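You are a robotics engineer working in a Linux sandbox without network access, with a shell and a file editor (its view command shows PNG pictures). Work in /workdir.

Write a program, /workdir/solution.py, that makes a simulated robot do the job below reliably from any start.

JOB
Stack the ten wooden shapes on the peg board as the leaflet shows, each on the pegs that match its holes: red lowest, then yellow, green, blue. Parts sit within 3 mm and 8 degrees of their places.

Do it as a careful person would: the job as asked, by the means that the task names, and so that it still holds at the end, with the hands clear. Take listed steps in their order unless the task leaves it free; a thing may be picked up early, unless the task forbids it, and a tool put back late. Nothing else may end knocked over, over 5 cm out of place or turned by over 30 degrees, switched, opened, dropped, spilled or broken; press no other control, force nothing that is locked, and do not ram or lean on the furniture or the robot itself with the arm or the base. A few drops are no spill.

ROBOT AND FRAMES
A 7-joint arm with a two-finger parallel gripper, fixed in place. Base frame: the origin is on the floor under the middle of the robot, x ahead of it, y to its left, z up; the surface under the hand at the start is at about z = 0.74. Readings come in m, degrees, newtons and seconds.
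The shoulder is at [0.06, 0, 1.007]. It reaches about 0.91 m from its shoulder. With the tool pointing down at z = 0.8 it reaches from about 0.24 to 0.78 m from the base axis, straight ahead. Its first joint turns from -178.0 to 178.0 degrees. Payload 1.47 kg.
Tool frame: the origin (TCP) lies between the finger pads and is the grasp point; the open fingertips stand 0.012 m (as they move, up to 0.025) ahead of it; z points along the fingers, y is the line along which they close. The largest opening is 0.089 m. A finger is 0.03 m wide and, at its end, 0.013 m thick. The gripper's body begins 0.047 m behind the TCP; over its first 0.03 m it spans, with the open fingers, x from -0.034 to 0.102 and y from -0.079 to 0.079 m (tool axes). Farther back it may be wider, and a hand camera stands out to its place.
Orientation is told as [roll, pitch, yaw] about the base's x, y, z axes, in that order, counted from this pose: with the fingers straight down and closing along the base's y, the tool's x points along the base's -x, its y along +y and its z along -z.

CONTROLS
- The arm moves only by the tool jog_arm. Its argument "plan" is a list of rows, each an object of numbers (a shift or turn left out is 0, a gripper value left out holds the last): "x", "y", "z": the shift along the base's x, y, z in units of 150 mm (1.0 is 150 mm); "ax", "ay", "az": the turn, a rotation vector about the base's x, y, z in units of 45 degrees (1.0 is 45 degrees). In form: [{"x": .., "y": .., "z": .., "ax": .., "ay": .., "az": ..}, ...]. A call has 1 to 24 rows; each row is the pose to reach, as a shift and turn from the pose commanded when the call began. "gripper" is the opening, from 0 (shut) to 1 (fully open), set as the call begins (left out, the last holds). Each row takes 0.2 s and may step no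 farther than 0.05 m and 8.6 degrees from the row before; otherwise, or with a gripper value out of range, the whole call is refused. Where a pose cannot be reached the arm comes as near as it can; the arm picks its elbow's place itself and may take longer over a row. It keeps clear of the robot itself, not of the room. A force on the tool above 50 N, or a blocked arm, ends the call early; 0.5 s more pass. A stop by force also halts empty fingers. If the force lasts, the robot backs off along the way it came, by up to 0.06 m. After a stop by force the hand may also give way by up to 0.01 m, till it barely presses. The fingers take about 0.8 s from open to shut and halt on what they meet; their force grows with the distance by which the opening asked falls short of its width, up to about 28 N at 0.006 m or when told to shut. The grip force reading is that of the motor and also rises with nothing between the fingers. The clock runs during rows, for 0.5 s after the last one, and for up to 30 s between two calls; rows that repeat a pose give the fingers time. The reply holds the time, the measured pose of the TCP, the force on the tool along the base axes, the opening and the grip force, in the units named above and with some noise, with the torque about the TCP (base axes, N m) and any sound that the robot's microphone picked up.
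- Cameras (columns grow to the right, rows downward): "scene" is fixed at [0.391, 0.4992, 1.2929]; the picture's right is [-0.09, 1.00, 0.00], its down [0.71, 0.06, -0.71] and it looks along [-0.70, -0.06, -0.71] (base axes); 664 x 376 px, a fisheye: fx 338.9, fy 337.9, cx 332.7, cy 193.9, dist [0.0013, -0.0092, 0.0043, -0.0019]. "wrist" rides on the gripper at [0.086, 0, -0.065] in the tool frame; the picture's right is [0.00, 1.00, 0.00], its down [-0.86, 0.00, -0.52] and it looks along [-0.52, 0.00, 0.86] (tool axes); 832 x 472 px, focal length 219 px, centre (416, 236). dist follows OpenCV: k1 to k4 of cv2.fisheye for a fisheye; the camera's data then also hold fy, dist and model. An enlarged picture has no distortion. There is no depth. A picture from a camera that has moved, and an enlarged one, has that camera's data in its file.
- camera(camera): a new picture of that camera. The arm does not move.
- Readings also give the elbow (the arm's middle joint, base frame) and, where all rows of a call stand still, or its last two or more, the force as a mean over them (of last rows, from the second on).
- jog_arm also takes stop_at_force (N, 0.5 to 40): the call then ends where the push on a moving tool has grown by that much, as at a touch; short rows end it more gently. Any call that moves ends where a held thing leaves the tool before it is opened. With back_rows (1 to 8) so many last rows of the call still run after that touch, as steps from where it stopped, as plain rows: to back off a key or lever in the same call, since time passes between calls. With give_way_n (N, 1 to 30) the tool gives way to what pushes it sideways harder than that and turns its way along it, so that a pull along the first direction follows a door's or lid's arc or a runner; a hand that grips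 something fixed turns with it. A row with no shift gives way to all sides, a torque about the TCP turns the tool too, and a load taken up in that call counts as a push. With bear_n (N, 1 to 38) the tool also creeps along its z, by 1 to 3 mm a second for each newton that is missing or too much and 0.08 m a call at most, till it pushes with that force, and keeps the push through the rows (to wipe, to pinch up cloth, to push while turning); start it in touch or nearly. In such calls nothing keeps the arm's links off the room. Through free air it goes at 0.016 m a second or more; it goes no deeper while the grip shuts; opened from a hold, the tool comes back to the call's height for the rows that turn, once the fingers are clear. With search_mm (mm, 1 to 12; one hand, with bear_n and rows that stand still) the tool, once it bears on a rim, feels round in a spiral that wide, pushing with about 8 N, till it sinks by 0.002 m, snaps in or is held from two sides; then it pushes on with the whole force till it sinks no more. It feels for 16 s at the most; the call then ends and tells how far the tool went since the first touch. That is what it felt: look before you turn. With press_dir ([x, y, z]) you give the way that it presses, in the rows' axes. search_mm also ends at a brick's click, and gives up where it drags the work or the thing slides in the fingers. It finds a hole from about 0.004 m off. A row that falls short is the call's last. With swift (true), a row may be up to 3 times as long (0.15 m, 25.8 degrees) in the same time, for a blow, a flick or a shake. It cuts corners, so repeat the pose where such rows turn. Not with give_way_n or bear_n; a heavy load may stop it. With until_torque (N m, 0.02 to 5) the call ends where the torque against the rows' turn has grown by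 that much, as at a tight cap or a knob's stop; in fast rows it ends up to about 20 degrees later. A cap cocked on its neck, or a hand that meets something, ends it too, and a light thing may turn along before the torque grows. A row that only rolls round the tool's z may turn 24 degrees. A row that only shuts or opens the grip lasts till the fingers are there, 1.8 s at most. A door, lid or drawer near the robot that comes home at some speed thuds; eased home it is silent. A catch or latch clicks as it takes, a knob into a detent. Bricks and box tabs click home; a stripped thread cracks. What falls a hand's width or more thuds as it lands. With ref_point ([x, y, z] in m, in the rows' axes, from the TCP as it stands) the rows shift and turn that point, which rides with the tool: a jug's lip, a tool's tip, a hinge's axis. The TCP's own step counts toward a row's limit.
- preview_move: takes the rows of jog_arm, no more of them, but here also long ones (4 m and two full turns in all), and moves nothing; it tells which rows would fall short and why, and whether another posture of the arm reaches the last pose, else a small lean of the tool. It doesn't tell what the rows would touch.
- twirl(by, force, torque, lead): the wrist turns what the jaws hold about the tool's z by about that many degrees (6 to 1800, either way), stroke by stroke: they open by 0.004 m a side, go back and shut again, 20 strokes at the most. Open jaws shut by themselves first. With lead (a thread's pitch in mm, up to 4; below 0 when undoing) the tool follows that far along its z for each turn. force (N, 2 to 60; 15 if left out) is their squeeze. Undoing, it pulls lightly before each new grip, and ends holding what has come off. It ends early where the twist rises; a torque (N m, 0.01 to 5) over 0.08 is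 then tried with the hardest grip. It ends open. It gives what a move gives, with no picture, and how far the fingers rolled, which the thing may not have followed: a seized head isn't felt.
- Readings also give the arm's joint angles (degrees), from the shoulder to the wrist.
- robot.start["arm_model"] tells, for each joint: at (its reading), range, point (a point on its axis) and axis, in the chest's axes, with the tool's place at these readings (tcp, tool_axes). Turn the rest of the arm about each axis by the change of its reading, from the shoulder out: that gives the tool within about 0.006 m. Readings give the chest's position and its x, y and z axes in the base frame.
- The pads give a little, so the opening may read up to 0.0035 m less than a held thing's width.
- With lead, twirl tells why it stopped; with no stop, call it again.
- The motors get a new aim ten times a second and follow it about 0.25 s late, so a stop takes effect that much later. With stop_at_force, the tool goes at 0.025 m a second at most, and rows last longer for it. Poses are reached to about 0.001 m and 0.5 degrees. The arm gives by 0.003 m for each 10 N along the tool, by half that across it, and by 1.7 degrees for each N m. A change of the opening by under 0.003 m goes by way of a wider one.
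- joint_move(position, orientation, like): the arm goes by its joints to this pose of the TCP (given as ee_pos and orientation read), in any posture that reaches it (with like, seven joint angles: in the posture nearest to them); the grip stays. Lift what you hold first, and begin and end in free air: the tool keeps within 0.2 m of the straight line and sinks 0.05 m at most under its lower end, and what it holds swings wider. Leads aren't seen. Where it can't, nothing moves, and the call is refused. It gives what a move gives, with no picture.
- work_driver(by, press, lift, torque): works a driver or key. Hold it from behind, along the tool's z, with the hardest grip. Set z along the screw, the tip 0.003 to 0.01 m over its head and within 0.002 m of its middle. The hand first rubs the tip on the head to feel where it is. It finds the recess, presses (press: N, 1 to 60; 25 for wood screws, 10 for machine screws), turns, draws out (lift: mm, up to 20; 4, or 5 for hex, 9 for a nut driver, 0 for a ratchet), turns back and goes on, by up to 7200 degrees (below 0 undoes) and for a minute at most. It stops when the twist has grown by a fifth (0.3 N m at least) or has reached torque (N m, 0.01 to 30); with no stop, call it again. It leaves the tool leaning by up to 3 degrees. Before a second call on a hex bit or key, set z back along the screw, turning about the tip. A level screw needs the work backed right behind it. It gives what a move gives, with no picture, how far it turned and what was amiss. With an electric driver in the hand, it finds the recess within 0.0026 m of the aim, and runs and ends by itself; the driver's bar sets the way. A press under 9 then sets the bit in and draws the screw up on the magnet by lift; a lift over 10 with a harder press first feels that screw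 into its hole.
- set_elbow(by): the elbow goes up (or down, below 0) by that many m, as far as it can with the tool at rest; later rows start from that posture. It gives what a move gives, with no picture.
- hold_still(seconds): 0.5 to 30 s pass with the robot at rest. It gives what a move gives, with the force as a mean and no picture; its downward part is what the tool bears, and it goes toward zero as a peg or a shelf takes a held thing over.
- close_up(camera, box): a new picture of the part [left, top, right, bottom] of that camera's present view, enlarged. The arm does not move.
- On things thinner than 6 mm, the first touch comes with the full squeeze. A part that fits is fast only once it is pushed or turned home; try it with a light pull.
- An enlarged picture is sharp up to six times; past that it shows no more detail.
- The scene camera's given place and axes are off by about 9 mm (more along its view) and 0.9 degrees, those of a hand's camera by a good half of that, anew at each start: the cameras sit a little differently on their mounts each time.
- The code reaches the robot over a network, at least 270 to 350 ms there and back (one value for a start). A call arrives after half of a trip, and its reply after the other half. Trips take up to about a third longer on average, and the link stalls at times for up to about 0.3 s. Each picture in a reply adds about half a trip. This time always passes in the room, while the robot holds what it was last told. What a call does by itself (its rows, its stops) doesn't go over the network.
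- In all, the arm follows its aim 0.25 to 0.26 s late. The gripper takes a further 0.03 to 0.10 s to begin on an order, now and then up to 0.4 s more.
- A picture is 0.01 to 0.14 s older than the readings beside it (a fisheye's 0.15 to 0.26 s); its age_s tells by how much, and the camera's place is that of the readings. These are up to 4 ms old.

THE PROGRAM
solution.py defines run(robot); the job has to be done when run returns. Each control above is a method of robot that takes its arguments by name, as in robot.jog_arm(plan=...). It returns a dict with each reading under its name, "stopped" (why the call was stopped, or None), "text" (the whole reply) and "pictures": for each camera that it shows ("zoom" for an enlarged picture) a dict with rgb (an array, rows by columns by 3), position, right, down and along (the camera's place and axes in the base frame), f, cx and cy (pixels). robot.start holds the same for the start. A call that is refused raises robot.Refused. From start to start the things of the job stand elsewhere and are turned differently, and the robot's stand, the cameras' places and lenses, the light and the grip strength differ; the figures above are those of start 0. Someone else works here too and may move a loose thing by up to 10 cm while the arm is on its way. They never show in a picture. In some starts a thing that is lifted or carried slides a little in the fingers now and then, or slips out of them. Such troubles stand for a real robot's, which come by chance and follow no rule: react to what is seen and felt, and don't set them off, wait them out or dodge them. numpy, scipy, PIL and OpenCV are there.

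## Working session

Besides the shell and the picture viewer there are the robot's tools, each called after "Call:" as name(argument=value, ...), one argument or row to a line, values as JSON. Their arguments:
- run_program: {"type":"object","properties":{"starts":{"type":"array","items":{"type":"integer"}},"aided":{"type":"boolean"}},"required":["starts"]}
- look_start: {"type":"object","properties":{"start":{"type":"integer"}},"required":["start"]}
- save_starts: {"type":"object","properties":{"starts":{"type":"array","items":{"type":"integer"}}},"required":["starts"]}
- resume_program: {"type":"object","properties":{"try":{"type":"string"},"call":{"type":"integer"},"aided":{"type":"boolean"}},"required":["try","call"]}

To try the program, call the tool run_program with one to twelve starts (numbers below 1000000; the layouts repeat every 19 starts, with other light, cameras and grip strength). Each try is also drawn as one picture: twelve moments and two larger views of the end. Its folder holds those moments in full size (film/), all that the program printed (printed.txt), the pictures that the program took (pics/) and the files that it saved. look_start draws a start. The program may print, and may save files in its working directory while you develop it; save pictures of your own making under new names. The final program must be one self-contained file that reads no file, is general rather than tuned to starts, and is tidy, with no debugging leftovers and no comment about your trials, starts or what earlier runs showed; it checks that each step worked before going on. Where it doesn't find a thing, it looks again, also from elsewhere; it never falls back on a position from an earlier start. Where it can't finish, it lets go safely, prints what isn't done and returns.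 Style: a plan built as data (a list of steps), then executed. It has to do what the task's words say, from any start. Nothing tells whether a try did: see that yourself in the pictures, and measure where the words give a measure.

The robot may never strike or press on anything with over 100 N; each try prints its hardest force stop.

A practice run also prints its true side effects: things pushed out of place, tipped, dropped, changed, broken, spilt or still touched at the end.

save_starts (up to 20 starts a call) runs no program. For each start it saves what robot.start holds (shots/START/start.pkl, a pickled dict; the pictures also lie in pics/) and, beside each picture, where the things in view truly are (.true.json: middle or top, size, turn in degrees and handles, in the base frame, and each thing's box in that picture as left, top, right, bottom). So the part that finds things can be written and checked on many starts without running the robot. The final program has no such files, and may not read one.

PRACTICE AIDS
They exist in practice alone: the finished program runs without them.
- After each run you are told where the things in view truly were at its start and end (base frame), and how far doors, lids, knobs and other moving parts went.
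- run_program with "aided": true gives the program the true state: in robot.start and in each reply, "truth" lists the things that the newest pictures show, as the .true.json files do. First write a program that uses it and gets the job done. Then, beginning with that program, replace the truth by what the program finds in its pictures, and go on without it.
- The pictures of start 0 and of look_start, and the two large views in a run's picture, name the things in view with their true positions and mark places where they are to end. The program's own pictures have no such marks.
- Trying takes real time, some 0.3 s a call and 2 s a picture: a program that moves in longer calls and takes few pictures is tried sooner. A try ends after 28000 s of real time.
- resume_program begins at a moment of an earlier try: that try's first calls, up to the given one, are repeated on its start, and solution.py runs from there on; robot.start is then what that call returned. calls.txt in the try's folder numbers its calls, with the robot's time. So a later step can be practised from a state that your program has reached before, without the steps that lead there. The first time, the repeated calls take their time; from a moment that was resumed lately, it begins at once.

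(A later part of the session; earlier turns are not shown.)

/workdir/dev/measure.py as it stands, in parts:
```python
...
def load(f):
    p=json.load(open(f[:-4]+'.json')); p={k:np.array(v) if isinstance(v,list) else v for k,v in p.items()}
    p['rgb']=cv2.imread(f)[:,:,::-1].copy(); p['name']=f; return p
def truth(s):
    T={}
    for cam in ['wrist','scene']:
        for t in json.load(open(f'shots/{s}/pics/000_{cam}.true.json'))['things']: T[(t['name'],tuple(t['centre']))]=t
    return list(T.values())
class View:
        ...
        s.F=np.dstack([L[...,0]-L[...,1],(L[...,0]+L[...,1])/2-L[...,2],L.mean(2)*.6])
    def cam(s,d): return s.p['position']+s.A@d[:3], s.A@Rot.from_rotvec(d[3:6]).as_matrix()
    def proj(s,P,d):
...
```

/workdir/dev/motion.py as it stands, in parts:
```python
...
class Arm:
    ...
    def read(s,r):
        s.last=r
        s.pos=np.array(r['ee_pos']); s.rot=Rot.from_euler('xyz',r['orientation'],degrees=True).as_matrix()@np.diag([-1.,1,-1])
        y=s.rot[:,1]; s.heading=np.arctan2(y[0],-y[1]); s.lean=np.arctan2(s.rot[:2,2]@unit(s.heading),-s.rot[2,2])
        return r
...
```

View /workdir/dev/a.png

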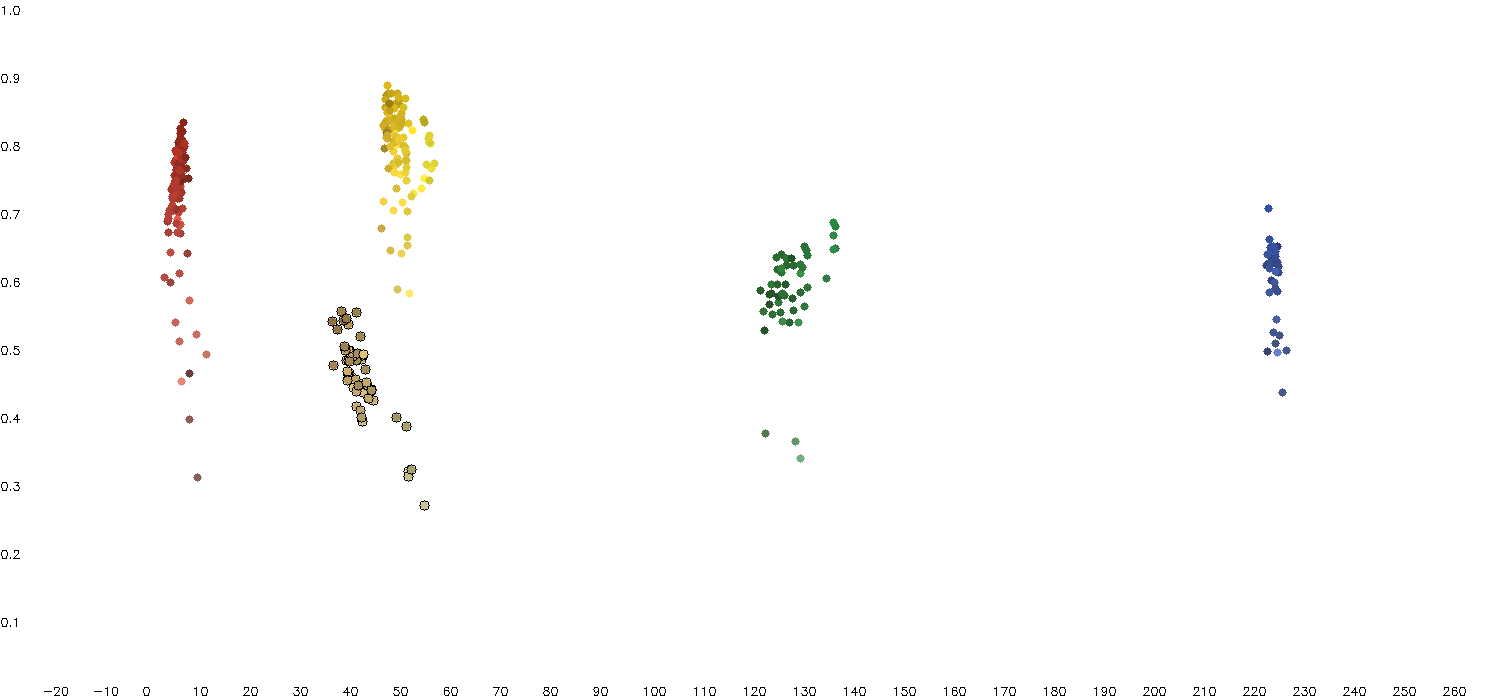

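```bash
cd /workdir; cat > dev/v1.py <<'E'
import cv2, numpy as np
from scipy.spatial.transform import Rotation as Rot
SHOULDER=np.array([.06,0.])
CIRCLE,OBLONG,TRIANGLE,SQUARE,BOARD=range(5)
THICK=.016; BOARD_THICK=.022; HOLE_R=.005; PEG_R=.004
STATION_X=[-.126,-.045,.039,.126]
def ring(r,n,start=np.pi/2):
    a=start+np.arange(n)*2*np.pi/n; return r*np.c_[np.cos(a),np.sin(a)]
def rect(w,h): return np.array([[-1,-1],[1,-1],[1,1],[-1,1]])*[w/2,h/2]
def outline(core,r,step):
    P=[];N=[]
    for a,b,c in zip(core,np.roll(core,-1,0),np.roll(core,-2,0)):
        a0=np.arctan2(*(b-a)[::-1])-np.pi/2; turn=(np.arctan2(*(c-b)[::-1])-np.pi/2-a0)%(2*np.pi)
        m=int(round(np.linalg.norm(b-a)/step)); k=max(3,int(round(r*turn/step)))
        for u in (np.arange(m)+.5)/m: N.append([np.cos(a0),np.sin(a0)]); P.append(a+(b-a)*u)
        for u in (np.arange(k)+.5)/k: N.append([np.cos(a0+turn*u),np.sin(a0+turn*u)]); P.append(b)
    return np.array(P)+r*np.array(N),np.array(N)
HOLES=[np.zeros((1,2)),ring(.013,2),ring(.015,3),rect(.026,.026)]
OUT=[(ring(.026,48),ring(1,48)),outline(rect(.022,.046),.005,.0035),outline(ring(.023,3),.008,.0035),outline(rect(.042,.042),.005,.0035),outline(rect(.316,.072),.012,.006)]
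SYM=[2*np.pi,np.pi,2*np.pi/3,np.pi/2]
HUE={'red':(-25,20,.3),'yellow':(38,65,.5),'green':(90,165,.25),'blue':(205,250,.3),'wood':(20,50,.25)}
TINT={'red':[.8,-.35,-.45],'yellow':[.48,.33,-.81],'green':[-.6,.78,-.18],'blue':[-.6,-.18,.78],'wood':[.6,.18,-.78]}
KINDS={'red':[0,1,2,3],'yellow':[1,2,3],'green':[2,3],'blue':[3]}
def rz(a): c,s=np.cos(a),np.sin(a); return np.array([[c,-s,0],[s,c,0],[0,0,1.]])
def lift(p,z): return np.c_[p,np.broadcast_to(z,len(p))]
class Body:
    def __init__(s,kind,colour,pos,rot): s.kind,s.colour,s.pos,s.rot=kind,colour,np.array(pos,float),rot; s.score=0
    @property
    def yaw(s): return np.arctan2(s.rot[1,0],s.rot[0,0])
    def world(s,P): return P@s.rot.T+s.pos
    def copy(s): return Body(s.kind,s.colour,s.pos,s.rot.copy())
    def corners(s):
        p=OUT[s.kind][0]; return s.world(np.r_[lift(p,0),lift(p,BOARD_THICK if s.kind==BOARD else THICK)])
class View:
    def __init__(s,pic,mount,gain):
        s.pic=pic; u,_,vt=np.linalg.svd(np.array([pic['right'],pic['down'],pic['along']]).T); s.axes0=u@vt
        s.f=pic['f']; s.c=np.array([pic['cx'],pic['cy']])-.5; s.set_mount(mount)
        s.rgb=cv2.GaussianBlur(pic['rgb'].astype('f4'),(0,0),.7)*np.float32(gain)
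        s.log=np.log(s.rgb+30); s.hsv=cv2.cvtColor(s.rgb/255,cv2.COLOR_RGB2HSV); s.size=np.array(s.rgb.shape[1::-1])
    def set_mount(s,m): s.pos=s.pic['position']+s.axes0@m[:3]; s.axes=s.axes0@Rot.from_rotvec(m[3:6]).as_matrix()
    def project(s,P): q=(P-s.pos)@s.axes; return s.f*q[...,:2]/np.maximum(q[...,2:],1e-3)+s.c
    def on_plane(s,uv,z):
        d=lift((uv-s.c)/s.f,1.)@s.axes.T; return s.pos+d*((z-s.pos[2])/np.minimum(d[:,2],-1e-3))[:,None]
    def inside(s,uv,m=0): return ((uv>=m)&(uv<=s.size-1-m)).all(-1)
    def sample(s,img,uv): uv=uv.astype('f4'); return cv2.remap(img,uv if uv.ndim==3 else uv[None],None,cv2.INTER_LINEAR,borderMode=cv2.BORDER_REPLICATE).reshape(uv.shape[:-1]+img.shape[2:])
    def mask(s,c):
        lo,hi,sat=HUE[c]; h,sa,v=cv2.split(s.hsv)
        m=((h-lo)%360<hi-lo)&(sa>sat)&(sa*v>.05)
        if c=='wood': m&=sa<.62
        return m.astype('u1')
def table_gain(pic):
    v=View(pic,np.zeros(6),1); g=np.mgrid[0:v.size[0]:4,0:v.size[1]:4].reshape(2,-1).T
    r=np.linalg.norm(v.on_plane(g,.74)[:,:2]-SHOULDER,axis=1); hsv=v.hsv[g[:,1],g[:,0]]; c=v.rgb[g[:,1],g[:,0]]
    c=c[(r>.35)&(r<.75)&(hsv[:,1]<.35)&(hsv[:,2]>.25)]; b=c[:,2]/c[:,0]
    c=np.median(c[b>np.percentile(b,60)],0); return c.mean()/c
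SIL,HOLE,PEG=range(3)
def edges(b,eye):
    C=(eye-b.pos)@b.rot; p,n=OUT[b.kind]; h,bev=(BOARD_THICK,.002) if b.kind==BOARD else (THICK,.001)
    dn=((C[:2]-p)*n).sum(1); zc=np.where(dn>0,bev,h-bev); phi=np.arctan2(-dn,C[2]-zc)
    out=[(lift(p+bev*(np.cos(phi)-1)[:,None]*n,zc+bev*np.sin(phi)),lift(n*np.cos(phi)[:,None],np.sin(phi)),lift(n[:,::-1]*[-1,1],0),SIL)]
    if b.kind!=BOARD:
        n=ring(1,16)
        for c in HOLES[b.kind]: out.append((lift(c+HOLE_R*n,h),lift(-n,0),lift(n[:,::-1]*[-1,1],0),HOLE))
    return [np.concatenate([o[i] for o in out]) for i in range(3)]+[np.concatenate([np.full(len(o[0]),o[3]) for o in out])]
def match(v,b,reach):
    L,O,T,ty=edges(b,v.pos); P=b.world(L); p=v.project(P)
    t=v.project(P+1e-4*T@b.rot.T)-p; t/=np.linalg.norm(t,axis=1)[:,None]+1e-12; n=t[:,::-1]*[1,-1]
    n*=np.sign(((v.project(P+1e-4*O@b.rot.T)-p)*n).sum(1))[:,None]
    scale=np.maximum((P-v.pos)@v.axes[:,2],1e-3)/v.f; R=np.clip(reach/scale,2.5,50); u=np.linspace(-1,1,29); s=R[:,None]*u
    w=np.where((ty==SIL)[:,None],TINT[b.colour],[.33]*3)
    d=np.maximum(.8,R/14)[:,None]
    def prof(s): return sum(v.sample(v.log,p[:,None]+n[:,None]*s[...,None]+k*t[:,None]) for k in(-1,0,1))/3
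    g=np.einsum('nsc,nc->ns',prof(s-d)-prof(s+d),w)
    pk=np.zeros_like(g); pk[:,1:-1]=g[:,1:-1]*((g[:,1:-1]>=g[:,2:])&(g[:,1:-1]>g[:,:-2]))
    i=(pk*np.exp(-.7*u**2)).argmax(1).clip(1,27); r=np.arange(len(p)); a,m,c=g[r,i-1],g[r,i],g[r,i+1]
    off=s[r,i]+R/14*np.clip(.5*(a-c)/(a-2*m+c-1e-9),-1,1)
    seen=v.inside(p,R[:,None]); ok=seen&(pk[r,i]>.04)
    return dict(L=L[ok],q=(p+n*off[:,None])[ok],n=n[ok],ty=ty[ok],off=(off*scale)[ok],scale=scale[ok],all=ty,seen=seen,ok=ok)
def residual(v,b,m):
    P=b.world(m['L']); q=(P-v.pos)@v.axes; x=q[:,:2]/q[:,2:]
    e=((x*v.f+v.c-m['q'])*m['n']).sum(1)*q[:,2]/v.f
    return e,lift(m['n'],-(m['n']*x).sum(1))@v.axes.T,P
FLAT=[.02,.02,1e-6,1e-6,1e-6,1.]
def refine(views,b,reaches,freedom=FLAT):
    b=b.copy(); total=np.zeros(6); prior=np.diag((3e-4/np.array(freedom))**2)
    for reach in reaches:
        ms=[match(v,b,reach) for v in views]
        for _ in range(3):
            H=prior.copy(); g=prior@total
            for v,m in zip(views,ms):
                e,G,P=residual(v,b,m); J=np.c_[G,np.cross(P-b.pos,G)]; w=1/(1+(e/np.maximum(.3*reach,.5*m['scale']))**2)**2
                H+=(J.T*w)@J; g+=J.T@(w*e)
            d=-np.linalg.solve(H,g); total+=d; b.pos=b.pos+d[:3]; b.rot=Rot.from_rotvec(d[3:]).as_matrix()@b.rot
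    b.matches=ms=[match(v,b,reaches[-1]) for v in views]
    sc=[]
    for ty in np.unique(ms[0]['all']):
        sc.append(sum(((abs(m['off'])<np.maximum(.0007,1.2*m['scale']))&(m['ty']==ty)).sum() for m in ms)/sum((m['all']==ty).sum() for m in ms))
    b.scores=sc; b.score=min(sc); return b
def hull(p): return cv2.convexHull(np.float32(p))
def overlap(a,b): i=cv2.intersectConvexConvex(a,b)[0]; return i/max(cv2.contourArea(a)+cv2.contourArea(b)-i,1e-9)
def centre(h): m=cv2.moments(h); return np.array([m['m10'],m['m01']])/max(m['m00'],1e-9)
def blobs(v,c,z,lo,hi):
    m=cv2.morphologyEx(v.mask(c),cv2.MORPH_OPEN,np.ones((3,3),'u1'))
    for k in cv2.findContours(m,cv2.RETR_EXTERNAL,cv2.CHAIN_APPROX_NONE)[0]:
        if len(k)<20: continue
        P=v.on_plane(k[:,0].astype(float),z)[:,:2]; h=hull(P*1e3)
        if lo<cv2.contourArea(h)*1e-6<hi and np.linalg.norm(centre(h)/1e3-SHOULDER)<1.: yield h,P
def shadow(v,b,z): return hull(v.on_plane(v.project(b.corners()),z)[:,:2]*1e3)
def find_pieces(v,z,colours=KINDS):
    found=[]
    for c in colours:
        for h,_ in blobs(v,c,z+THICK/2,5e-4,7e-3):
            mid=centre(h)/1e3; fits=[]
            for k in KINDS[c]:
                tries=[Body(k,c,[*mid,z],rz(a)) for a in np.arange(0,SYM[k]-.01,.17 if k else 7)]
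                b=max(tries,key=lambda b:overlap(h,shadow(v,b,z+THICK/2))); o=overlap(h,shadow(v,b,z+THICK/2))
                if o>.6: b=refine([v],b,[.006,.004,.002,.0015],[.02,.02,.01,1e-6,1e-6,1]); b.o=o; fits.append(b)
            if fits:
                b=max(fits,key=lambda b:b.score)
                mid=b.pos+[0,0,THICK]; b.flat=v.on_plane(v.project(mid[None]),z+THICK)[0][:2]
                found.append(b)
    return found
def find_board(v,z):
    best=None
    for h,P in blobs(v,'wood',z+BOARD_THICK,.02,.08):
        (x,y),(w,l),a=cv2.minAreaRect(h); a=np.radians(a)+(np.pi/2 if l>w else 0)
        for dx in(-.02,0,.02):
            for dy in (-.015,0,.015):
                b=refine([v],Body(BOARD,'wood',np.r_[x/1e3,y/1e3,z]+rz(a)@[dx,dy,0],rz(a)),[.02,.012,.006,.003,.002],[.05,.05,.01,.01,.01,1])
                if best is None or b.score>best.score: best=b
    return best
E
cat > dev/t1.py <<'E'
import sys; sys.path.insert(0,'dev')
from measure import load,truth,glob
from v1 import *
import pickle,time
K={'wooden circle':0,'wooden oblong':1,'wooden triangle':2,'wooden square':3,'peg board':4}
COL=['red','yellow','green','blue']
def bodies(s):
    cnt={};B=[]
    for t in truth(s):
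        if t['name'] not in K: continue
        k=K[t['name']]; c=COL[cnt.get(k,0)] if k<4 else 'wood'; cnt[k]=cnt.get(k,0)+1
        b=Body(k,c,t['centre'][:2]+[.74],rz(np.radians(t['yaw'])))
        if k==2: b.pos-=b.rot[:,1]*.023/4
        B.append(b)
    return B
if __name__=='__main__':
  for s in (0,1,4,6,13,15,17):
    fs=sorted(glob.glob(f'runs/004_start{s}/pics/*png'))[2:]
    pics=[load(f) for f in [x for x in fs if 'wrist' in x][:3]+[x for x in fs if 'zoom' in x][:4]]
    gain=table_gain(pickle.load(open(f'shots/{s}/start.pkl','rb'))['pictures']['wrist']); B=bodies(s); obs=[]; t0=time.time(); good=[];bad=[];bs=[]
    for i,p in enumerate(pics):
        v=View(p,np.zeros(6),gain)
        for b in find_pieces(v,.74):
            j=[j for j,t in enumerate(B) if t.kind==b.kind and t.colour==b.colour][0]
            if np.linalg.norm(B[j].pos[:2]-b.flat)<.03:
                good.append(round(float(b.score),2))
                if b.score>.7: obs.append((i,j,b))
            else: bad.append(round(float(b.score),2))
        b=find_board(v,.74); bs.append(round(float(b.score),2) if b else None)
        if b and b.score>.55 and np.linalg.norm(b.pos-B[0].pos)<.03: obs.append((i,0,b))
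    print(s,gain.round(2),np.round(table_gain(pics[1]),2),'%.1fs'%(time.time()-t0),len(good),sorted(good)[:12],'bad',sorted(bad)[-4:],'board',bs)
    pickle.dump((pics,gain,B,obs),open(f'dev/obs{s}.pkl','wb'))
E
python3 dev/t1.py
```

```text
0 [0.99 0.96 1.06] [0.99 0.96 1.06] 6.7s 39 [0.12, 0.19, 0.27, 0.42, 0.55, 0.56, 0.59, 0.6, 0.6, 0.62, 0.62, 0.64] bad [0.02, 0.06, 0.56, 0.66] board [0.99, 0.92, 0.95, 0.96, 0.85, 0.97, 0.93]
1 [1.   0.97 1.03] [1.01 0.97 1.03] 5.3s 32 [0.46, 0.62, 0.63, 0.78, 0.78, 0.84, 0.86, 0.86, 0.88, 0.88, 0.9, 0.92] bad [0.44, 0.47] board [0.89, 0.94, 0.73, 0.96, 0.92, 0.99, 0.94]
4 [1.   0.95 1.06] [1.   0.95 1.06] 5.5s 41 [0.09, 0.5, 0.67, 0.71, 0.73, 0.78, 0.8, 0.82, 0.83, 0.84, 0.86, 0.88] bad [0.09, 0.27, 0.38] board [None, 0.88, 0.71, 0.99, 0.94, 0.74, 0.92]
6 [1.12 0.96 0.94] [1.13 0.96 0.94] 6.0s 39 [0.17, 0.56, 0.58, 0.59, 0.64, 0.67, 0.69, 0.69, 0.69, 0.69, 0.72, 0.73] bad [0.17, 0.31, 0.34] board [0.85, 0.93, 0.76, 0.99, 0.86, 0.99, 0.93]
13 [1.04 0.96 1.  ] [1.04 0.96 1.  ] 7.3s 40 [0.62, 0.73, 0.78, 0.86, 0.89, 0.9, 0.91, 0.92, 0.92, 0.93, 0.94, 0.97] bad [0.22, 0.38, 0.58, 1.0] board [0.72, 1.0, 0.99, 0.99, 0.96, 1.0, 0.95]
15 [1.   0.95 1.06] [1.   0.96 1.05] 6.6s 40 [0.5, 0.66, 0.78, 0.8, 0.85, 0.85, 0.88, 0.9, 0.9, 0.9, 0.92, 0.94] bad [0.56, 0.68] board [0.85, 0.99, 0.74, 0.99, 0.79, 0.99, 0.94]
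17 [1.04 0.95 1.02] [1.04 0.96 1.01] 7.3s 43 [0.15, 0.16, 0.42, 0.48, 0.52, 0.58, 0.6, 0.65, 0.83, 0.84, 0.85, 0.86] bad [0.15, 0.44] board [0.94, 0.97, 0.96, 0.85, 0.98, 0.95, 0.84]
```

```bash
cd /workdir; cat > dev/t2.py <<'E'
import sys; sys.path.insert(0,'dev')
from t1 import *
from scipy.optimize import least_squares
np.set_printoptions(suppress=True,linewidth=200)
for s in (0,1,4,6,13,15,17):
    pics,gain,B,obs=pickle.load(open(f'dev/obs{s}.pkl','rb'))
    V=[View(p,np.zeros(6),gain) for p in pics]; nb=len(B); nv=len(V)
    O=[]
    for i,j,b in obs:
        m=b.matches[0]; k=abs(m['off'])<np.maximum(.0005,m['scale']); m={a:m[a][k][::2] for a in('L','q','n','ty','scale')}
        sym=np.pi if b.kind==4 else SYM[b.kind]; d=b.yaw-B[j].yaw
        if b.kind: d=np.round(d/sym)*sym
        m['L']=m['L']@rz(d).T; O.append((i,j,m))
    def res(x,lens,pv,raw=False):
        E=[]; ps=x[11:11+3*nb].reshape(-1,3); dv=x[11+3*nb:].reshape(-1,6)
        for v,d in zip(V,dv):
            v.set_mount(x[:6]); v.pos=v.pos+d[:3]; v.axes=Rot.from_rotvec(d[3:]).as_matrix()@v.axes
        for i,j,m in O:
            v=V[i]; P=m['L']@rz(B[j].yaw+ps[j,2]).T+B[j].pos+[ps[j,0],ps[j,1],x[6]]
            q=(P-v.pos)@v.axes; u=q[:,:2]/q[:,2:]; u=u*(1+x[7])*(1+x[8]*(u**2).sum(1,keepdims=True))+x[9:11]
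            E.append(((u*v.f+v.c-m['q'])*m['n']).sum(1)*m['scale'])
        E=np.concatenate(E)*1e3
        if raw: return E
        return np.r_[E,x[7:11]*(1 if lens else 1e5),(dv*([100]*3+[30]*3 if pv else 1e5)).ravel(),ps[:,2]*.1,ps[:,:2].ravel()*10]
    for lens,pv in((0,0),(1,0),(0,1),(1,1)):
        r=least_squares(res,np.zeros(11+3*nb+6*nv),args=(lens,pv),x_scale=1e-3,max_nfev=6,method='trf'); x=r.x; e=res(x,0,0,True)
        print(s,lens,pv,'rms %.3f'%e.std(),(x[:3]*1e3).round(1),np.degrees(x[3:6]).round(2),'z %.1f'%(x[6]*1e3),x[7:11].round(4),'xy',(x[11:11+3*nb].reshape(-1,3)[:,:2].std(0)*1e3).round(2))
    dv=x[11+3*nb:].reshape(-1,6)
    if s in(0,13): print(np.c_[dv[:,:3]*1e3,np.degrees(dv[:,3:])].round(2))
E
time python3 dev/t2.py
```

```text
0 0 0 rms 1.021 [-4.5  2.2  8.7] [0.47 0.19 0.07] z 1.7 [ 0. -0.  0. -0.] xy [0.41 0.38]
0 1 0 rms 0.965 [-3.2 -0.5  7.8] [0.6  0.2  0.06] z 0.1 [ 0.0119 -0.0026  0.0048 -0.0102] xy [0.53 0.4 ]
0 0 1 rms 0.885 [-4.2  2.5  4.7] [0.37 0.21 0.17] z 4.1 [ 0. -0.  0. -0.] xy [0.84 2.05]
0 1 1 rms 0.801 [-3.4  2.1  5.1] [0.47 0.22 0.17] z 4.2 [ 0.003  -0.0076  0.0031 -0.0041] xy [0.9  1.93]
[[-1.6   0.67  0.45 -0.38 -0.52 -0.06]
 [ 1.11  0.07 -1.42  0.09  0.04  0.01]
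 [-1.16 -0.9  -0.2   0.42  0.15 -0.06]
 [-1.17  0.09 -1.1   0.12 -0.05 -0.05]
 [-0.15  0.81  0.39 -0.02  0.08 -0.05]
 [ 0.78 -2.33 -1.27  0.15 -0.06 -0.03]
 [ 0.35 -0.91 -0.89  0.1  -0.2   0.05]]
1 0 0 rms 0.880 [-2.9 -2.4 -1.3] [ 0.06 -0.18 -0.38] z -0.5 [ 0. -0.  0. -0.] xy [0.62 0.42]
1 1 0 rms 0.836 [-1.7 -4.7 -0.3] [ 0.39 -0.16 -0.42] z -1.3 [ 0.0025 -0.0023  0.0046 -0.0126] xy [0.67 0.42]
1 0 1 rms 0.755 [-2.2 -2.4 -1.8] [ 0.1  -0.16 -0.37] z -0.1 [ 0. -0.  0. -0.] xy [1.66 1.04]
1 1 1 rms 0.687 [-2.1 -2.2 -1.9] [ 0.25 -0.12 -0.39] z 0.2 [ 0.0011 -0.0058  0.0009 -0.0035] xy [2.06 1.58]
4 0 0 rms 0.822 [ 0.3  2.1 -2.1] [0.06 0.09 0.1 ] z -0.7 [ 0. -0. -0. -0.] xy [0.31 0.41]
4 1 0 rms 0.814 [-0.2  1.4 -2.1] [0.14 0.09 0.11] z -1.0 [ 0.0021 -0.0009 -0.0019 -0.0036] xy [0.33 0.37]
4 0 1 rms 0.784 [ 0.1  1.7 -4. ] [-0.02  0.12  0.15] z 0.6 [ 0. -0. -0.  0.] xy [0.57 1.05]
4 1 1 rms 0.756 [ 0.3  1.7 -3.9] [-0.1   0.13  0.14] z -1.3 [ 0.009  -0.0043  0.0011  0.0032] xy [0.63 1.19]
6 0 0 rms 1.068 [-3.1 -1.2  2.2] [ 0.13 -0.44  0.56] z -0.5 [ 0. -0.  0. -0.] xy [0.53 0.44]
6 1 0 rms 1.025 [-2.1 -3.3  1.5] [ 0.21 -0.45  0.57] z -1.4 [ 0.0081 -0.0014  0.0025 -0.0081] xy [0.62 0.56]
6 0 1 rms 0.884 [-4.3  0.2 -0.4] [ 0.27 -0.17  0.31] z 1.1 [ 0. -0.  0. -0.] xy [2.43 1.79]
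6 1 1 rms 0.816 [-3.4 -0.1  0. ] [ 0.25 -0.24  0.31] z 1.5 [-0.001  -0.005   0.0023 -0.002 ] xy [2.77 2.11]
13 0 0 rms 0.861 [ -2.6   3.  -11.1] [-0.38  0.53 -0.23] z -0.3 [ 0. -0.  0. -0.] xy [0.31 0.31]
13 1 0 rms 0.837 [ -2.2   1.2 -12.1] [-0.31  0.55 -0.24] z -1.2 [ 0.0083 -0.0015  0.0018 -0.0064] xy [0.37 0.25]
13 0 1 rms 0.765 [-2.6  1.5 -7.3] [-0.29  0.49 -0.27] z -4.4 [ 0. -0.  0. -0.] xy [1.41 1.08]
13 1 1 rms 0.708 [-2.   1.3 -6.4] [-0.2   0.44 -0.26] z -3.9 [-0.0016 -0.0059  0.0014 -0.0035] xy [1.71 1.14]
[[-2.87  0.18  1.18 -0.22 -0.49  0.04]
 [-0.74 -0.84 -0.13  0.06 -0.07  0.05]
 [ 0.27 -2.39  1.32  0.04  0.21  0.16]
 [-0.01 -0.33  0.23  0.21  0.05  0.05]
 [-0.17  1.43  0.1  -0.06 -0.07 -0.1 ]
 [-1.98  1.52  0.56  0.04 -0.13  0.05]
 [-2.3  -0.44  0.48  0.24 -0.15  0.04]]
15 0 0 rms 0.700 [ 4.6 -4.5  6.2] [-0.14  0.35 -0.1 ] z 0.1 [ 0. -0.  0. -0.] xy [0.53 0.46]
15 1 0 rms 0.664 [ 5.5 -7.1  5. ] [-0.08  0.39 -0.12] z -1.0 [ 0.009  -0.0011  0.0037 -0.0088] xy [0.51 0.49]
15 0 1 rms 0.558 [ 4.6 -3.2  1.8] [-0.12  0.27 -0.12] z 3.5 [ 0. -0.  0. -0.] xy [0.78 0.83]
15 1 1 rms 0.537 [ 4.9 -3.7  1.5] [-0.08  0.27 -0.12] z 3.4 [ 0.0035 -0.0035  0.0013 -0.0034] xy [0.85 0.91]
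17 0 0 rms 0.844 [-6.6  5.2 -2.4] [-0.43  0.35 -0.31] z 0.1 [ 0. -0. -0. -0.] xy [0.39 0.56]
17 1 0 rms 0.798 [-6.7  2.4 -4. ] [-0.35  0.36 -0.31] z -1.0 [ 0.0107 -0.0013  0.0001 -0.0098] xy [0.35 0.6 ]
17 0 1 rms 0.715 [-5.5  3.6 -2.2] [-0.46  0.2  -0.24] z -2.0 [ 0. -0.  0.  0.] xy [1.01 1.17]
17 1 1 rms 0.674 [-6.   3.4 -2.4] [-0.48  0.23 -0.2 ] z -2.0 [ 0.0028 -0.0048 -0.0012 -0.0006] xy [0.98 1.22]
real	0m50.424s
user	1m6.848s
sys	0m0.515s
```

```bash
cd /workdir; cat > dev/t3.py <<'E'
import sys; sys.path.insert(0,'dev')
from t1 import *
from scipy.optimize import least_squares
np.set_printoptions(suppress=True,linewidth=200)
ims=[]
for s in (0,4,13):
    pics,gain,B,obs=pickle.load(open(f'dev/obs{s}.pkl','rb'))
    V=[View(p,np.zeros(6),gain) for p in pics]
    for vi in (1,4):
        v=V[vi]; row=[]
        for i,j,b in obs:
            if i!=vi or b.kind==4: continue
            m=b.matches[0]; c=v.project(b.pos+[0,0,.008]); r=.04/m['scale'].mean(); k=150/r
            M=np.array([[k,0,150-k*c[0]],[0,k,150-k*c[1]]]); im=cv2.warpAffine(v.pic['rgb'][:,:,::-1],M,(300,300),flags=cv2.INTER_NEAREST)
            for q,p in zip(m['q'],v.project(b.world(m['L']))):
                cv2.circle(im,tuple(np.round((q-c)*k+150).astype(int).tolist()),1,(255,255,0),-1); cv2.circle(im,tuple(np.round((p-c)*k+150).astype(int).tolist()),1,(255,0,255),-1)
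            cv2.putText(im,'%s z%.1f'%(np.round(b.scores,2),b.pos[2]*1e3),(3,15),0,.5,(255,255,255)); row.append(im)
        row=(row[::2]+row[1::2]+[np.zeros((300,300,3),'u1')]*5)[:5]; ims.append(np.hstack(row))
cv2.imwrite('dev/a.png',np.vstack(ims[:5]))
E
python3 dev/t3.py
```

```text
(no output)
```

View /workdir/dev/a.png

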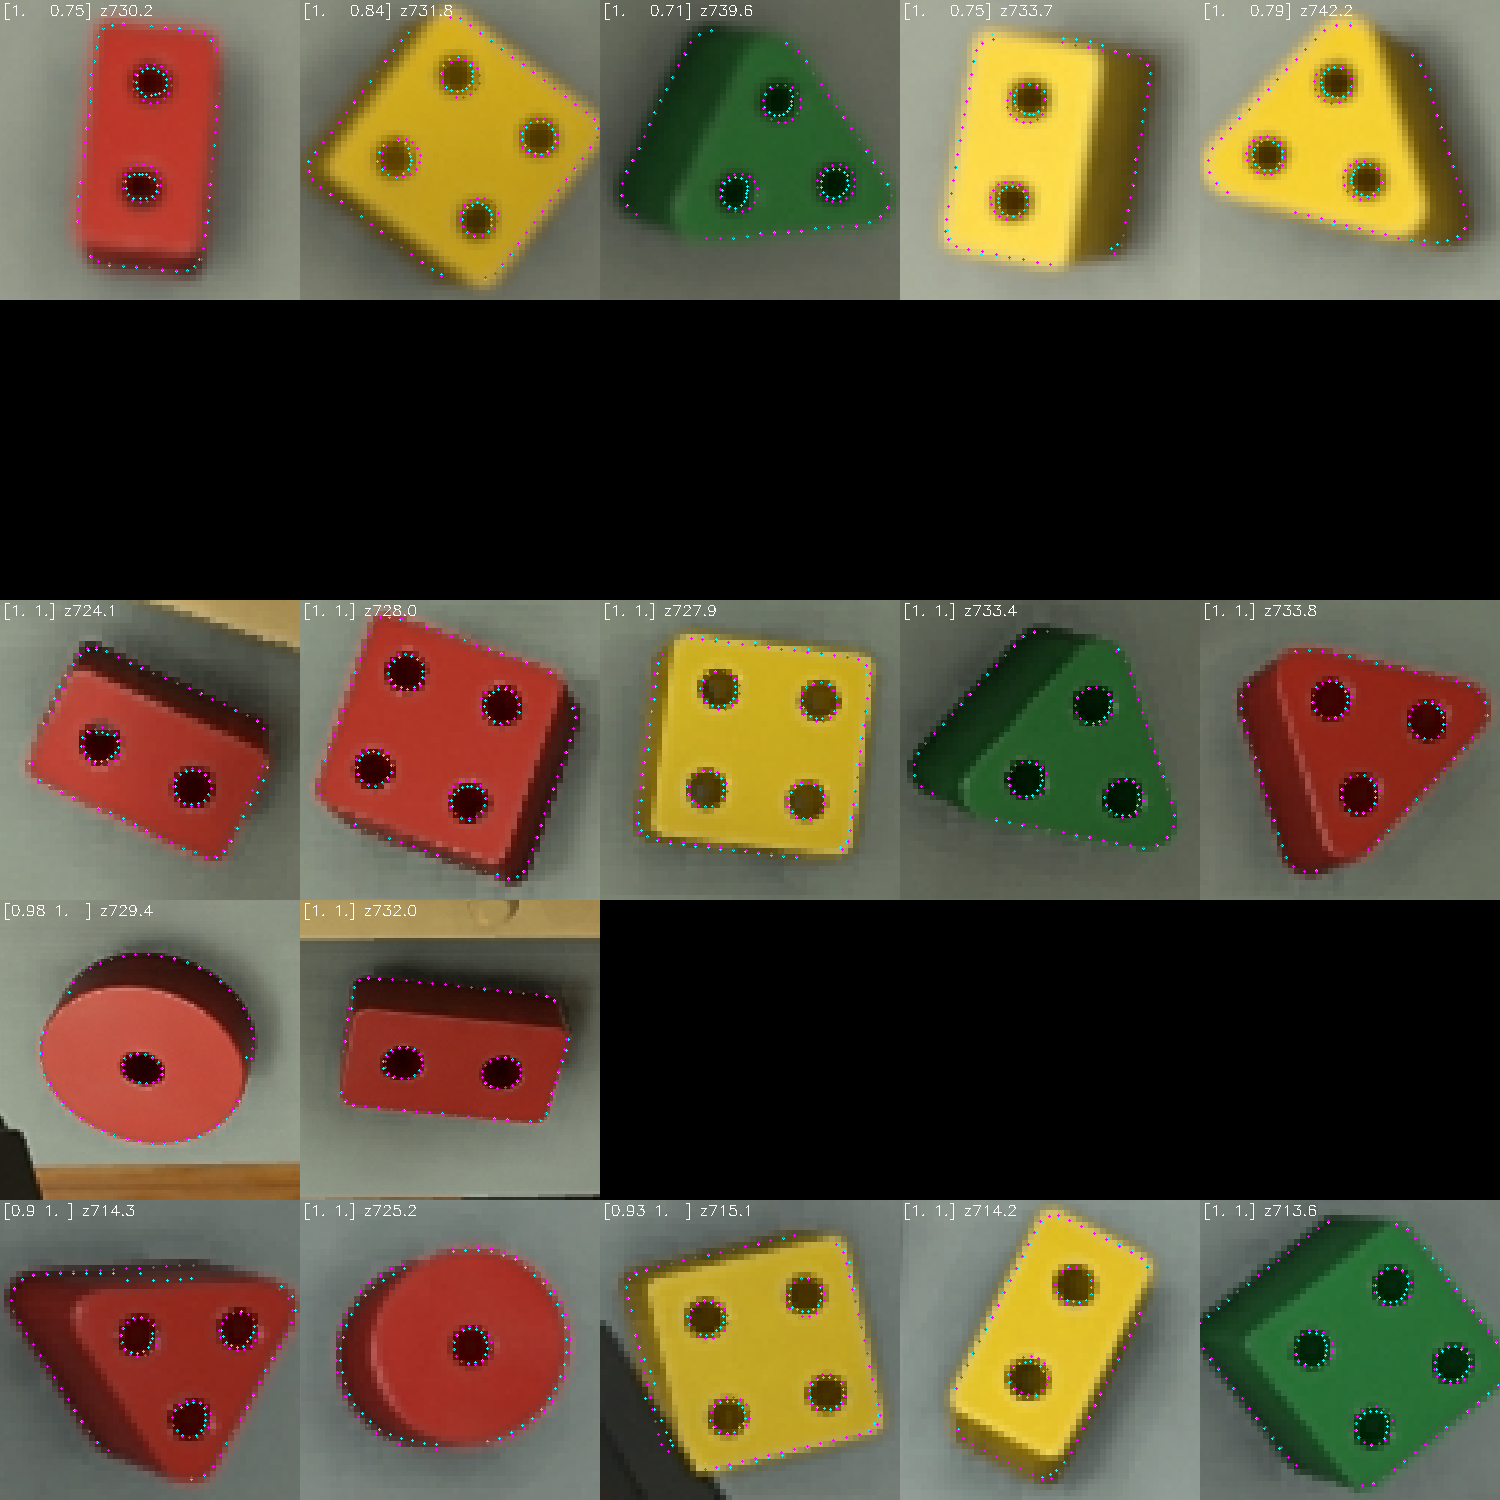

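```bash
cd /workdir; python3 - <<'E'
s=open('dev/v1.py').read()
s=s.replace("""        s.rgb=cv2.GaussianBlur(pic['rgb'].astype('f4'),(0,0),.7)*np.float32(gain)
""","""        s.lin=cv2.GaussianBlur((pic['rgb']*np.float32(gain)/np.float32(255))**np.float32(GAMMA[0]),(0,0),.6); s.rgb=255*s.lin**np.float32(1/GAMMA[0])
""")
s=s.replace("SHOULDER=","GAMMA=[2.2]\nSHOULDER=",1)
s=s.replace("""    def prof(s): return sum(v.sample(v.log,p[:,None]+n[:,None]*s[...,None]+k*t[:,None]) for k in(-1,0,1))/3
    g=np.einsum('nsc,nc->ns',prof(s-d)-prof(s+d),w)
""","""    def prof(img,s): return np.einsum('nsc,nc->ns',sum(v.sample(img,p[:,None]+n[:,None]*s[...,None]+k*t[:,None]) for k in(-1,0,1))/3,w)
    g=prof(v.log,s-d)-prof(v.log,s+d)
""")
s=s.replace("""    off=s[r,i]+R/14*np.clip(.5*(a-c)/(a-2*m+c-1e-9),-1,1)
""","""    s2=s[r,i][:,None]+np.linspace(-1.75,1.75,15); g2=prof(v.lin,s2-.8)-prof(v.lin,s2+.8); j=g2.argmax(1)
    g2=np.maximum(g2-.7*g2.max(1,keepdims=True),0)+1e-12; off=(g2*s2).sum(1)/g2.sum(1)
""")
open('dev/v1.py','w').write(s)
E
cat > dev/t4.py <<'E'
import sys; sys.path.insert(0,'dev')
from t1 import *
import v1
np.set_printoptions(suppress=True,linewidth=200)
for s in (0,4,6,13):
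    pics,gain,B,obs=pickle.load(open(f'dev/obs{s}.pkl','rb'))
    for gm in (1,1.6,2.2):
        GAMMA[0]=gm; V=[View(p,np.zeros(6),gain) for p in pics]; R={}
        for i,j,b in obs:
            if b.kind==4: continue
            b=refine([V[i]],b,[.002,.0015],[.02,.02,.05,1e-6,1e-6,1]); m=b.matches[0]
            R.setdefault(i<3,[]).append([np.median(m['off'][m['ty']==1])*1e3,m['off'].std()*1e3,b.pos[2]*1e3,m['scale'].mean()*1e3])
        print(s,gm,{k:(np.mean(r,0).round(2),np.std(r,0)[2].round(1)) for k,r in R.items()})
E
python3 dev/t4.py
```

```text
0 1 {True: (array([  0.62,   0.71, 740.71,   1.48]), np.float64(4.9)), False: (array([  0.09,   0.36, 744.72,   0.82]), np.float64(4.7))}
0 1.6 {True: (array([  0.28,   0.97, 745.03,   1.46]), np.float64(5.5)), False: (array([ -0.08,   0.33, 747.02,   0.81]), np.float64(3.1))}
0 2.2 {True: (array([  0.09,   1.21, 747.41,   1.45]), np.float64(4.6)), False: (array([ -0.19,   0.44, 747.14,   0.81]), np.float64(5.2))}
4 1 {True: (array([  0.07,   0.65, 733.27,   1.52]), np.float64(5.0)), False: (array([ -0.18,   0.41, 735.16,   0.93]), np.float64(4.5))}
4 1.6 {True: (array([ -0.02,   0.98, 734.58,   1.52]), np.float64(5.9)), False: (array([ -0.29,   0.47, 734.44,   0.94]), np.float64(3.2))}
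4 2.2 {True: (array([ -0.06,   1.21, 735.98,   1.51]), np.float64(6.4)), False: (array([ -0.32,   0.64, 735.48,   0.93]), np.float64(4.2))}
6 1 {True: (array([  0.52,   0.95, 735.87,   1.51]), np.float64(6.4)), False: (array([  0.2 ,   0.5 , 737.54,   0.94]), np.float64(2.8))}
6 1.6 {True: (array([  0.22,   1.09, 734.07,   1.51]), np.float64(16.0)), False: (array([  0.03,   0.47, 739.55,   0.93]), np.float64(3.4))}
6 2.2 {True: (array([ -0.02,   1.19, 733.15,   1.52]), np.float64(24.7)), False: (array([ -0.16,   0.63, 738.22,   0.93]), np.float64(6.5))}
13 1 {True: (array([  0.2 ,   0.67, 721.87,   1.57]), np.float64(5.5)), False: (array([  0.02,   0.3 , 723.1 ,   1.02]), np.float64(4.0))}
13 1.6 {True: (array([  0.07,   0.92, 724.22,   1.55]), np.float64(5.6)), False: (array([ -0.08,   0.36, 724.51,   1.02]), np.float64(4.1))}
13 2.2 {True: (array([ -0.03,   1.22, 725.  ,   1.55]), np.float64(9.1)), False: (array([ -0.16,   0.52, 724.02,   1.02]), np.float64(7.6))}
```

```bash
cd /workdir; cat > dev/t5.py <<'E'
import sys; sys.path.insert(0,'dev')
from t1 import *
from scipy.optimize import least_squares
np.set_printoptions(suppress=True,linewidth=200)
def hole_points(v,b):
    out=[]
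    for c in HOLES[b.kind]:
        c0=c.copy(); c=c.copy(); g=np.stack(np.meshgrid(*[np.linspace(-.008,.008,33)]*2),-1).reshape(-1,2); r=np.linalg.norm(g,axis=1)
        for _ in range(3):
            val=v.sample(v.lin,v.project(b.world(lift(c+g,THICK)))).sum(1)
            top=np.median(val[(r>.0068)&(r<.008)]); lo=np.percentile(val[r<.004],70)
            w=np.clip((top-val)/(top-lo+1e-6),0,1); w=np.clip((w-.25)/.5,0,1)*(r<.0072); c=c+w@g/(w.sum()+1e-9)
        if lo<.6*top: out.append((np.r_[c0,THICK],v.project(b.world(lift(c[None],THICK)))[0],np.sqrt(w.sum()*.25/np.pi)))
    return out
for s in (0,1,4,6,13,15,17):
    pics,gain,B,obs=pickle.load(open(f'dev/obs{s}.pkl','rb'))
    V=[View(p,np.zeros(6),gain) for p in pics]; nb=len(B); nv=len(V)
    O=[];rr=[]
    for i,j,b in obs:
        if b.kind==4: continue
        d=b.yaw-B[j].yaw; d=np.round(d/SYM[b.kind])*SYM[b.kind]
        for L,q,r in hole_points(V[i],b): O.append((i,j,rz(d)@L,q)); rr.append(r)
    I=np.array([o[0] for o in O]); Jx=np.array([o[1] for o in O]); L=np.array([o[2] for o in O]); Q=np.array([o[3] for o in O])
    def res(x,lens,pv,raw=False):
        ps=x[11:11+3*nb].reshape(-1,3); dv=x[11+3*nb:].reshape(-1,6)
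        for v,d in zip(V,dv):
            v.set_mount(x[:6]); v.pos=v.pos+d[:3]; v.axes=Rot.from_rotvec(d[3:]).as_matrix()@v.axes
        Rm=np.array([rz(b.yaw+p[2]) for b,p in zip(B,ps)]); T=np.array([b.pos+[p[0],p[1],x[6]] for b,p in zip(B,ps)])
        P=np.einsum('nij,nj->ni',Rm[Jx],L)+T[Jx]; q=np.einsum('ni,nij->nj',P-np.array([v.pos for v in V])[I],np.array([v.axes for v in V])[I])
        u=q[:,:2]/q[:,2:]; u=u*(1+x[7])*(1+x[8]*(u**2).sum(1,keepdims=True))+x[9:11]
        E=((u-(Q-np.array([v.c for v in V])[I])/np.array([v.f for v in V])[I,None])*q[:,2:]).ravel()*1e3
        if raw: return E
        return np.r_[E,x[7:11]*(1 if lens else 1e5),(dv*([200]*3+[60]*3 if pv else 1e5)).ravel(),ps[:,2]*.1,ps[:,:2].ravel()*10]
    for lens,pv in((0,0),(1,0),(0,1),(1,1)):
        r=least_squares(res,np.zeros(11+3*nb+6*nv),args=(lens,pv),x_scale=1e-3,max_nfev=12,loss='soft_l1',f_scale=.5); x=r.x; e=res(x,0,0,True)
        print(s,lens,pv,'rms %.3f'%(1.48*np.median(abs(e))),(x[:3]*1e3).round(1),np.degrees(x[3:6]).round(2),'z %.1f'%(x[6]*1e3),x[7:11].round(4),'xy',(x[11:11+3*nb].reshape(-1,3)[:,:2].std(0)*1e3).round(2),np.median(rr).round(2))
    dv=x[11+3*nb:].reshape(-1,6)
    if s in(0,13): print(np.c_[dv[:,:3]*1e3,np.degrees(dv[:,3:])].round(2))
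E
time python3 dev/t5.py
```

```text
0 0 0 rms 0.072 [-4.1  1.3 10.6] [0.41 0.16 0.02] z -0.9 [ 0.  0. -0. -0.] xy [0.35 0.37] 5.29
0 1 0 rms 0.090 [-4.3  1.2  9.8] [0.4  0.17 0.02] z -1.1 [ 0.0027  0.0004 -0.0007  0.    ] xy [0.36 0.38] 5.29
0 0 1 rms 0.058 [-4.   1.8  9. ] [0.37 0.13 0.11] z 0.5 [0. 0. 0. 0.] xy [0.49 0.59] 5.29
0 1 1 rms 0.109 [-2.9  0.9  5. ] [0.1  0.06 0.02] z 2.7 [0.0014 0.0007 0.0009 0.0002] xy [0.38 0.54] 5.29
[[ 0.83 -0.15 -0.51 -0.01 -0.03  0.04]
 [-0.34  0.46 -0.52  0.04 -0.1  -0.03]
 [-0.75  0.68  0.61  0.02  0.02 -0.01]
 [-0.74  0.1   0.11  0.    0.01  0.01]
 [ 0.   -0.   -0.   -0.   -0.    0.  ]
 [ 0.35 -1.79 -0.39 -0.03 -0.   -0.01]
 [ 1.45  0.17 -1.03  0.    0.02 -0.02]]
1 0 0 rms 0.175 [-3.1 -2.3 -1.1] [ 0.06 -0.16 -0.42] z -0.8 [-0. -0.  0. -0.] xy [0.65 0.44] 5.29
1 1 0 rms 0.158 [-2.3 -2.3  0. ] [ 0.11 -0.15 -0.43] z -0.5 [-0.0036 -0.0003  0.0028 -0.0015] xy [0.68 0.49] 5.29
1 0 1 rms 0.065 [-2.2 -2.3 -1.3] [ 0.08 -0.21 -0.33] z -0.7 [-0. -0.  0. -0.] xy [0.42 0.31] 5.29
1 1 1 rms 0.043 [-2.  -2.3 -0.9] [ 0.14 -0.21 -0.48] z -0.4 [-0.0019 -0.0003  0.0017 -0.0012] xy [0.61 0.52] 5.29
4 0 0 rms 0.117 [ 0.3  2.4 -1.8] [0.08 0.08 0.1 ] z -1.2 [-0.  0. -0. -0.] xy [0.38 0.42] 5.29
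4 1 0 rms 0.119 [-0.3  2.  -1.5] [0.08 0.08 0.1 ] z -1.4 [-0.0007  0.0001 -0.0021 -0.0009] xy [0.35 0.42] 5.29
4 0 1 rms 0.070 [ 0.1  2.6 -2. ] [0.09 0.1  0.19] z -0.9 [ 0.  0. -0. -0.] xy [0.53 0.56] 5.29
4 1 1 rms 0.073 [-0.6  2.6 -0.6] [0.11 0.08 0.19] z -1.1 [-0.0037  0.     -0.0027 -0.0001] xy [0.51 0.55] 5.29
6 0 0 rms 0.118 [-2.7 -1.3  2.3] [ 0.09 -0.49  0.49] z -1.0 [-0. -0.  0.  0.] xy [0.48 0.35] 5.28
6 1 0 rms 0.135 [-2.4 -1.   2.3] [ 0.09 -0.49  0.49] z -0.9 [-0.0001 -0.      0.001   0.001 ] xy [0.46 0.36] 5.28
6 0 1 rms 0.122 [-3.4 -0.6  0.9] [ 0.07 -0.26  0.22] z 0.9 [-0. -0. -0. -0.] xy [1.11 0.8 ] 5.28
6 1 1 rms 0.074 [-3.  -0.9  1.2] [ 0.06 -0.35  0.33] z 0.7 [-0.0005  0.0001  0.0009  0.0003] xy [0.55 0.66] 5.28
13 0 0 rms 0.218 [ -2.4   3.  -10.6] [-0.38  0.51 -0.26] z -1.0 [ 0.  0. -0. -0.] xy [0.29 0.29] 5.27
13 1 0 rms 0.205 [ -2.4   2.8 -10.4] [-0.37  0.51 -0.25] z -0.9 [-0.0014  0.0003  0.0002 -0.0006] xy [0.32 0.3 ] 5.27
13 0 1 rms 0.090 [-1.7  1.7 -6.8] [-0.3   0.38 -0.16] z -4.7 [-0. -0. -0. -0.] xy [0.57 0.37] 5.27
13 1 1 rms 0.104 [-1.5  1.6 -5.8] [-0.24  0.36 -0.14] z -4.4 [-0.0023 -0.0008  0.0001 -0.0015] xy [0.62 0.39] 5.27
[[-1.46 -0.17 -0.31 -0.1  -0.08  0.01]
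 [-0.48 -0.14  0.01 -0.08 -0.09  0.03]
 [ 0.79 -0.32  0.54 -0.06 -0.09  0.03]
 [ 0.96  0.45  0.83  0.03  0.01 -0.02]
 [ 0.87  0.75  0.18  0.01 -0.02  0.03]
 [-0.67  0.86  0.88 -0.01 -0.03  0.05]
 [ 0.21 -0.04  0.78  0.04 -0.01  0.03]]
15 0 0 rms 0.118 [ 4.7 -4.5  6.7] [-0.15  0.34 -0.14] z -0.4 [ 0.  0.  0. -0.] xy [0.64 0.45] 5.3
15 1 0 rms 0.113 [ 5.2 -4.3  5.5] [-0.17  0.34 -0.15] z -0.6 [ 0.0043 -0.      0.0019  0.0011] xy [0.63 0.45] 5.3
15 0 1 rms 0.078 [ 5.  -3.   3.1] [-0.1   0.21 -0.07] z 2.4 [ 0. -0.  0. -0.] xy [0.51 0.53] 5.3
15 1 1 rms 0.092 [ 4.7 -2.6  2.8] [-0.06  0.2  -0.07] z 2.3 [ 0.0005 -0.0004 -0.0013  0.0007] xy [0.52 0.6 ] 5.3
17 0 0 rms 0.177 [-6.5  5.5 -2.3] [-0.39  0.33 -0.27] z -0.4 [-0. -0. -0. -0.] xy [0.39 0.38] 5.26
17 1 0 rms 0.168 [-6.9  5.  -1.9] [-0.35  0.33 -0.27] z -0.5 [-0.0008 -0.0003 -0.0012 -0.0024] xy [0.36 0.37] 5.26
17 0 1 rms 0.067 [-6.   5.3 -1. ] [-0.29  0.26 -0.23] z -1.4 [-0.  0.  0. -0.] xy [0.44 0.42] 5.26
17 1 1 rms 0.103 [-5.1  4.8 -0.6] [-0.25  0.21 -0.13] z -1.6 [-0.001  -0.0001  0.0013 -0.0015] xy [0.57 0.36] 5.26
real	0m20.011s
user	0m36.174s
sys	0m0.433s
```

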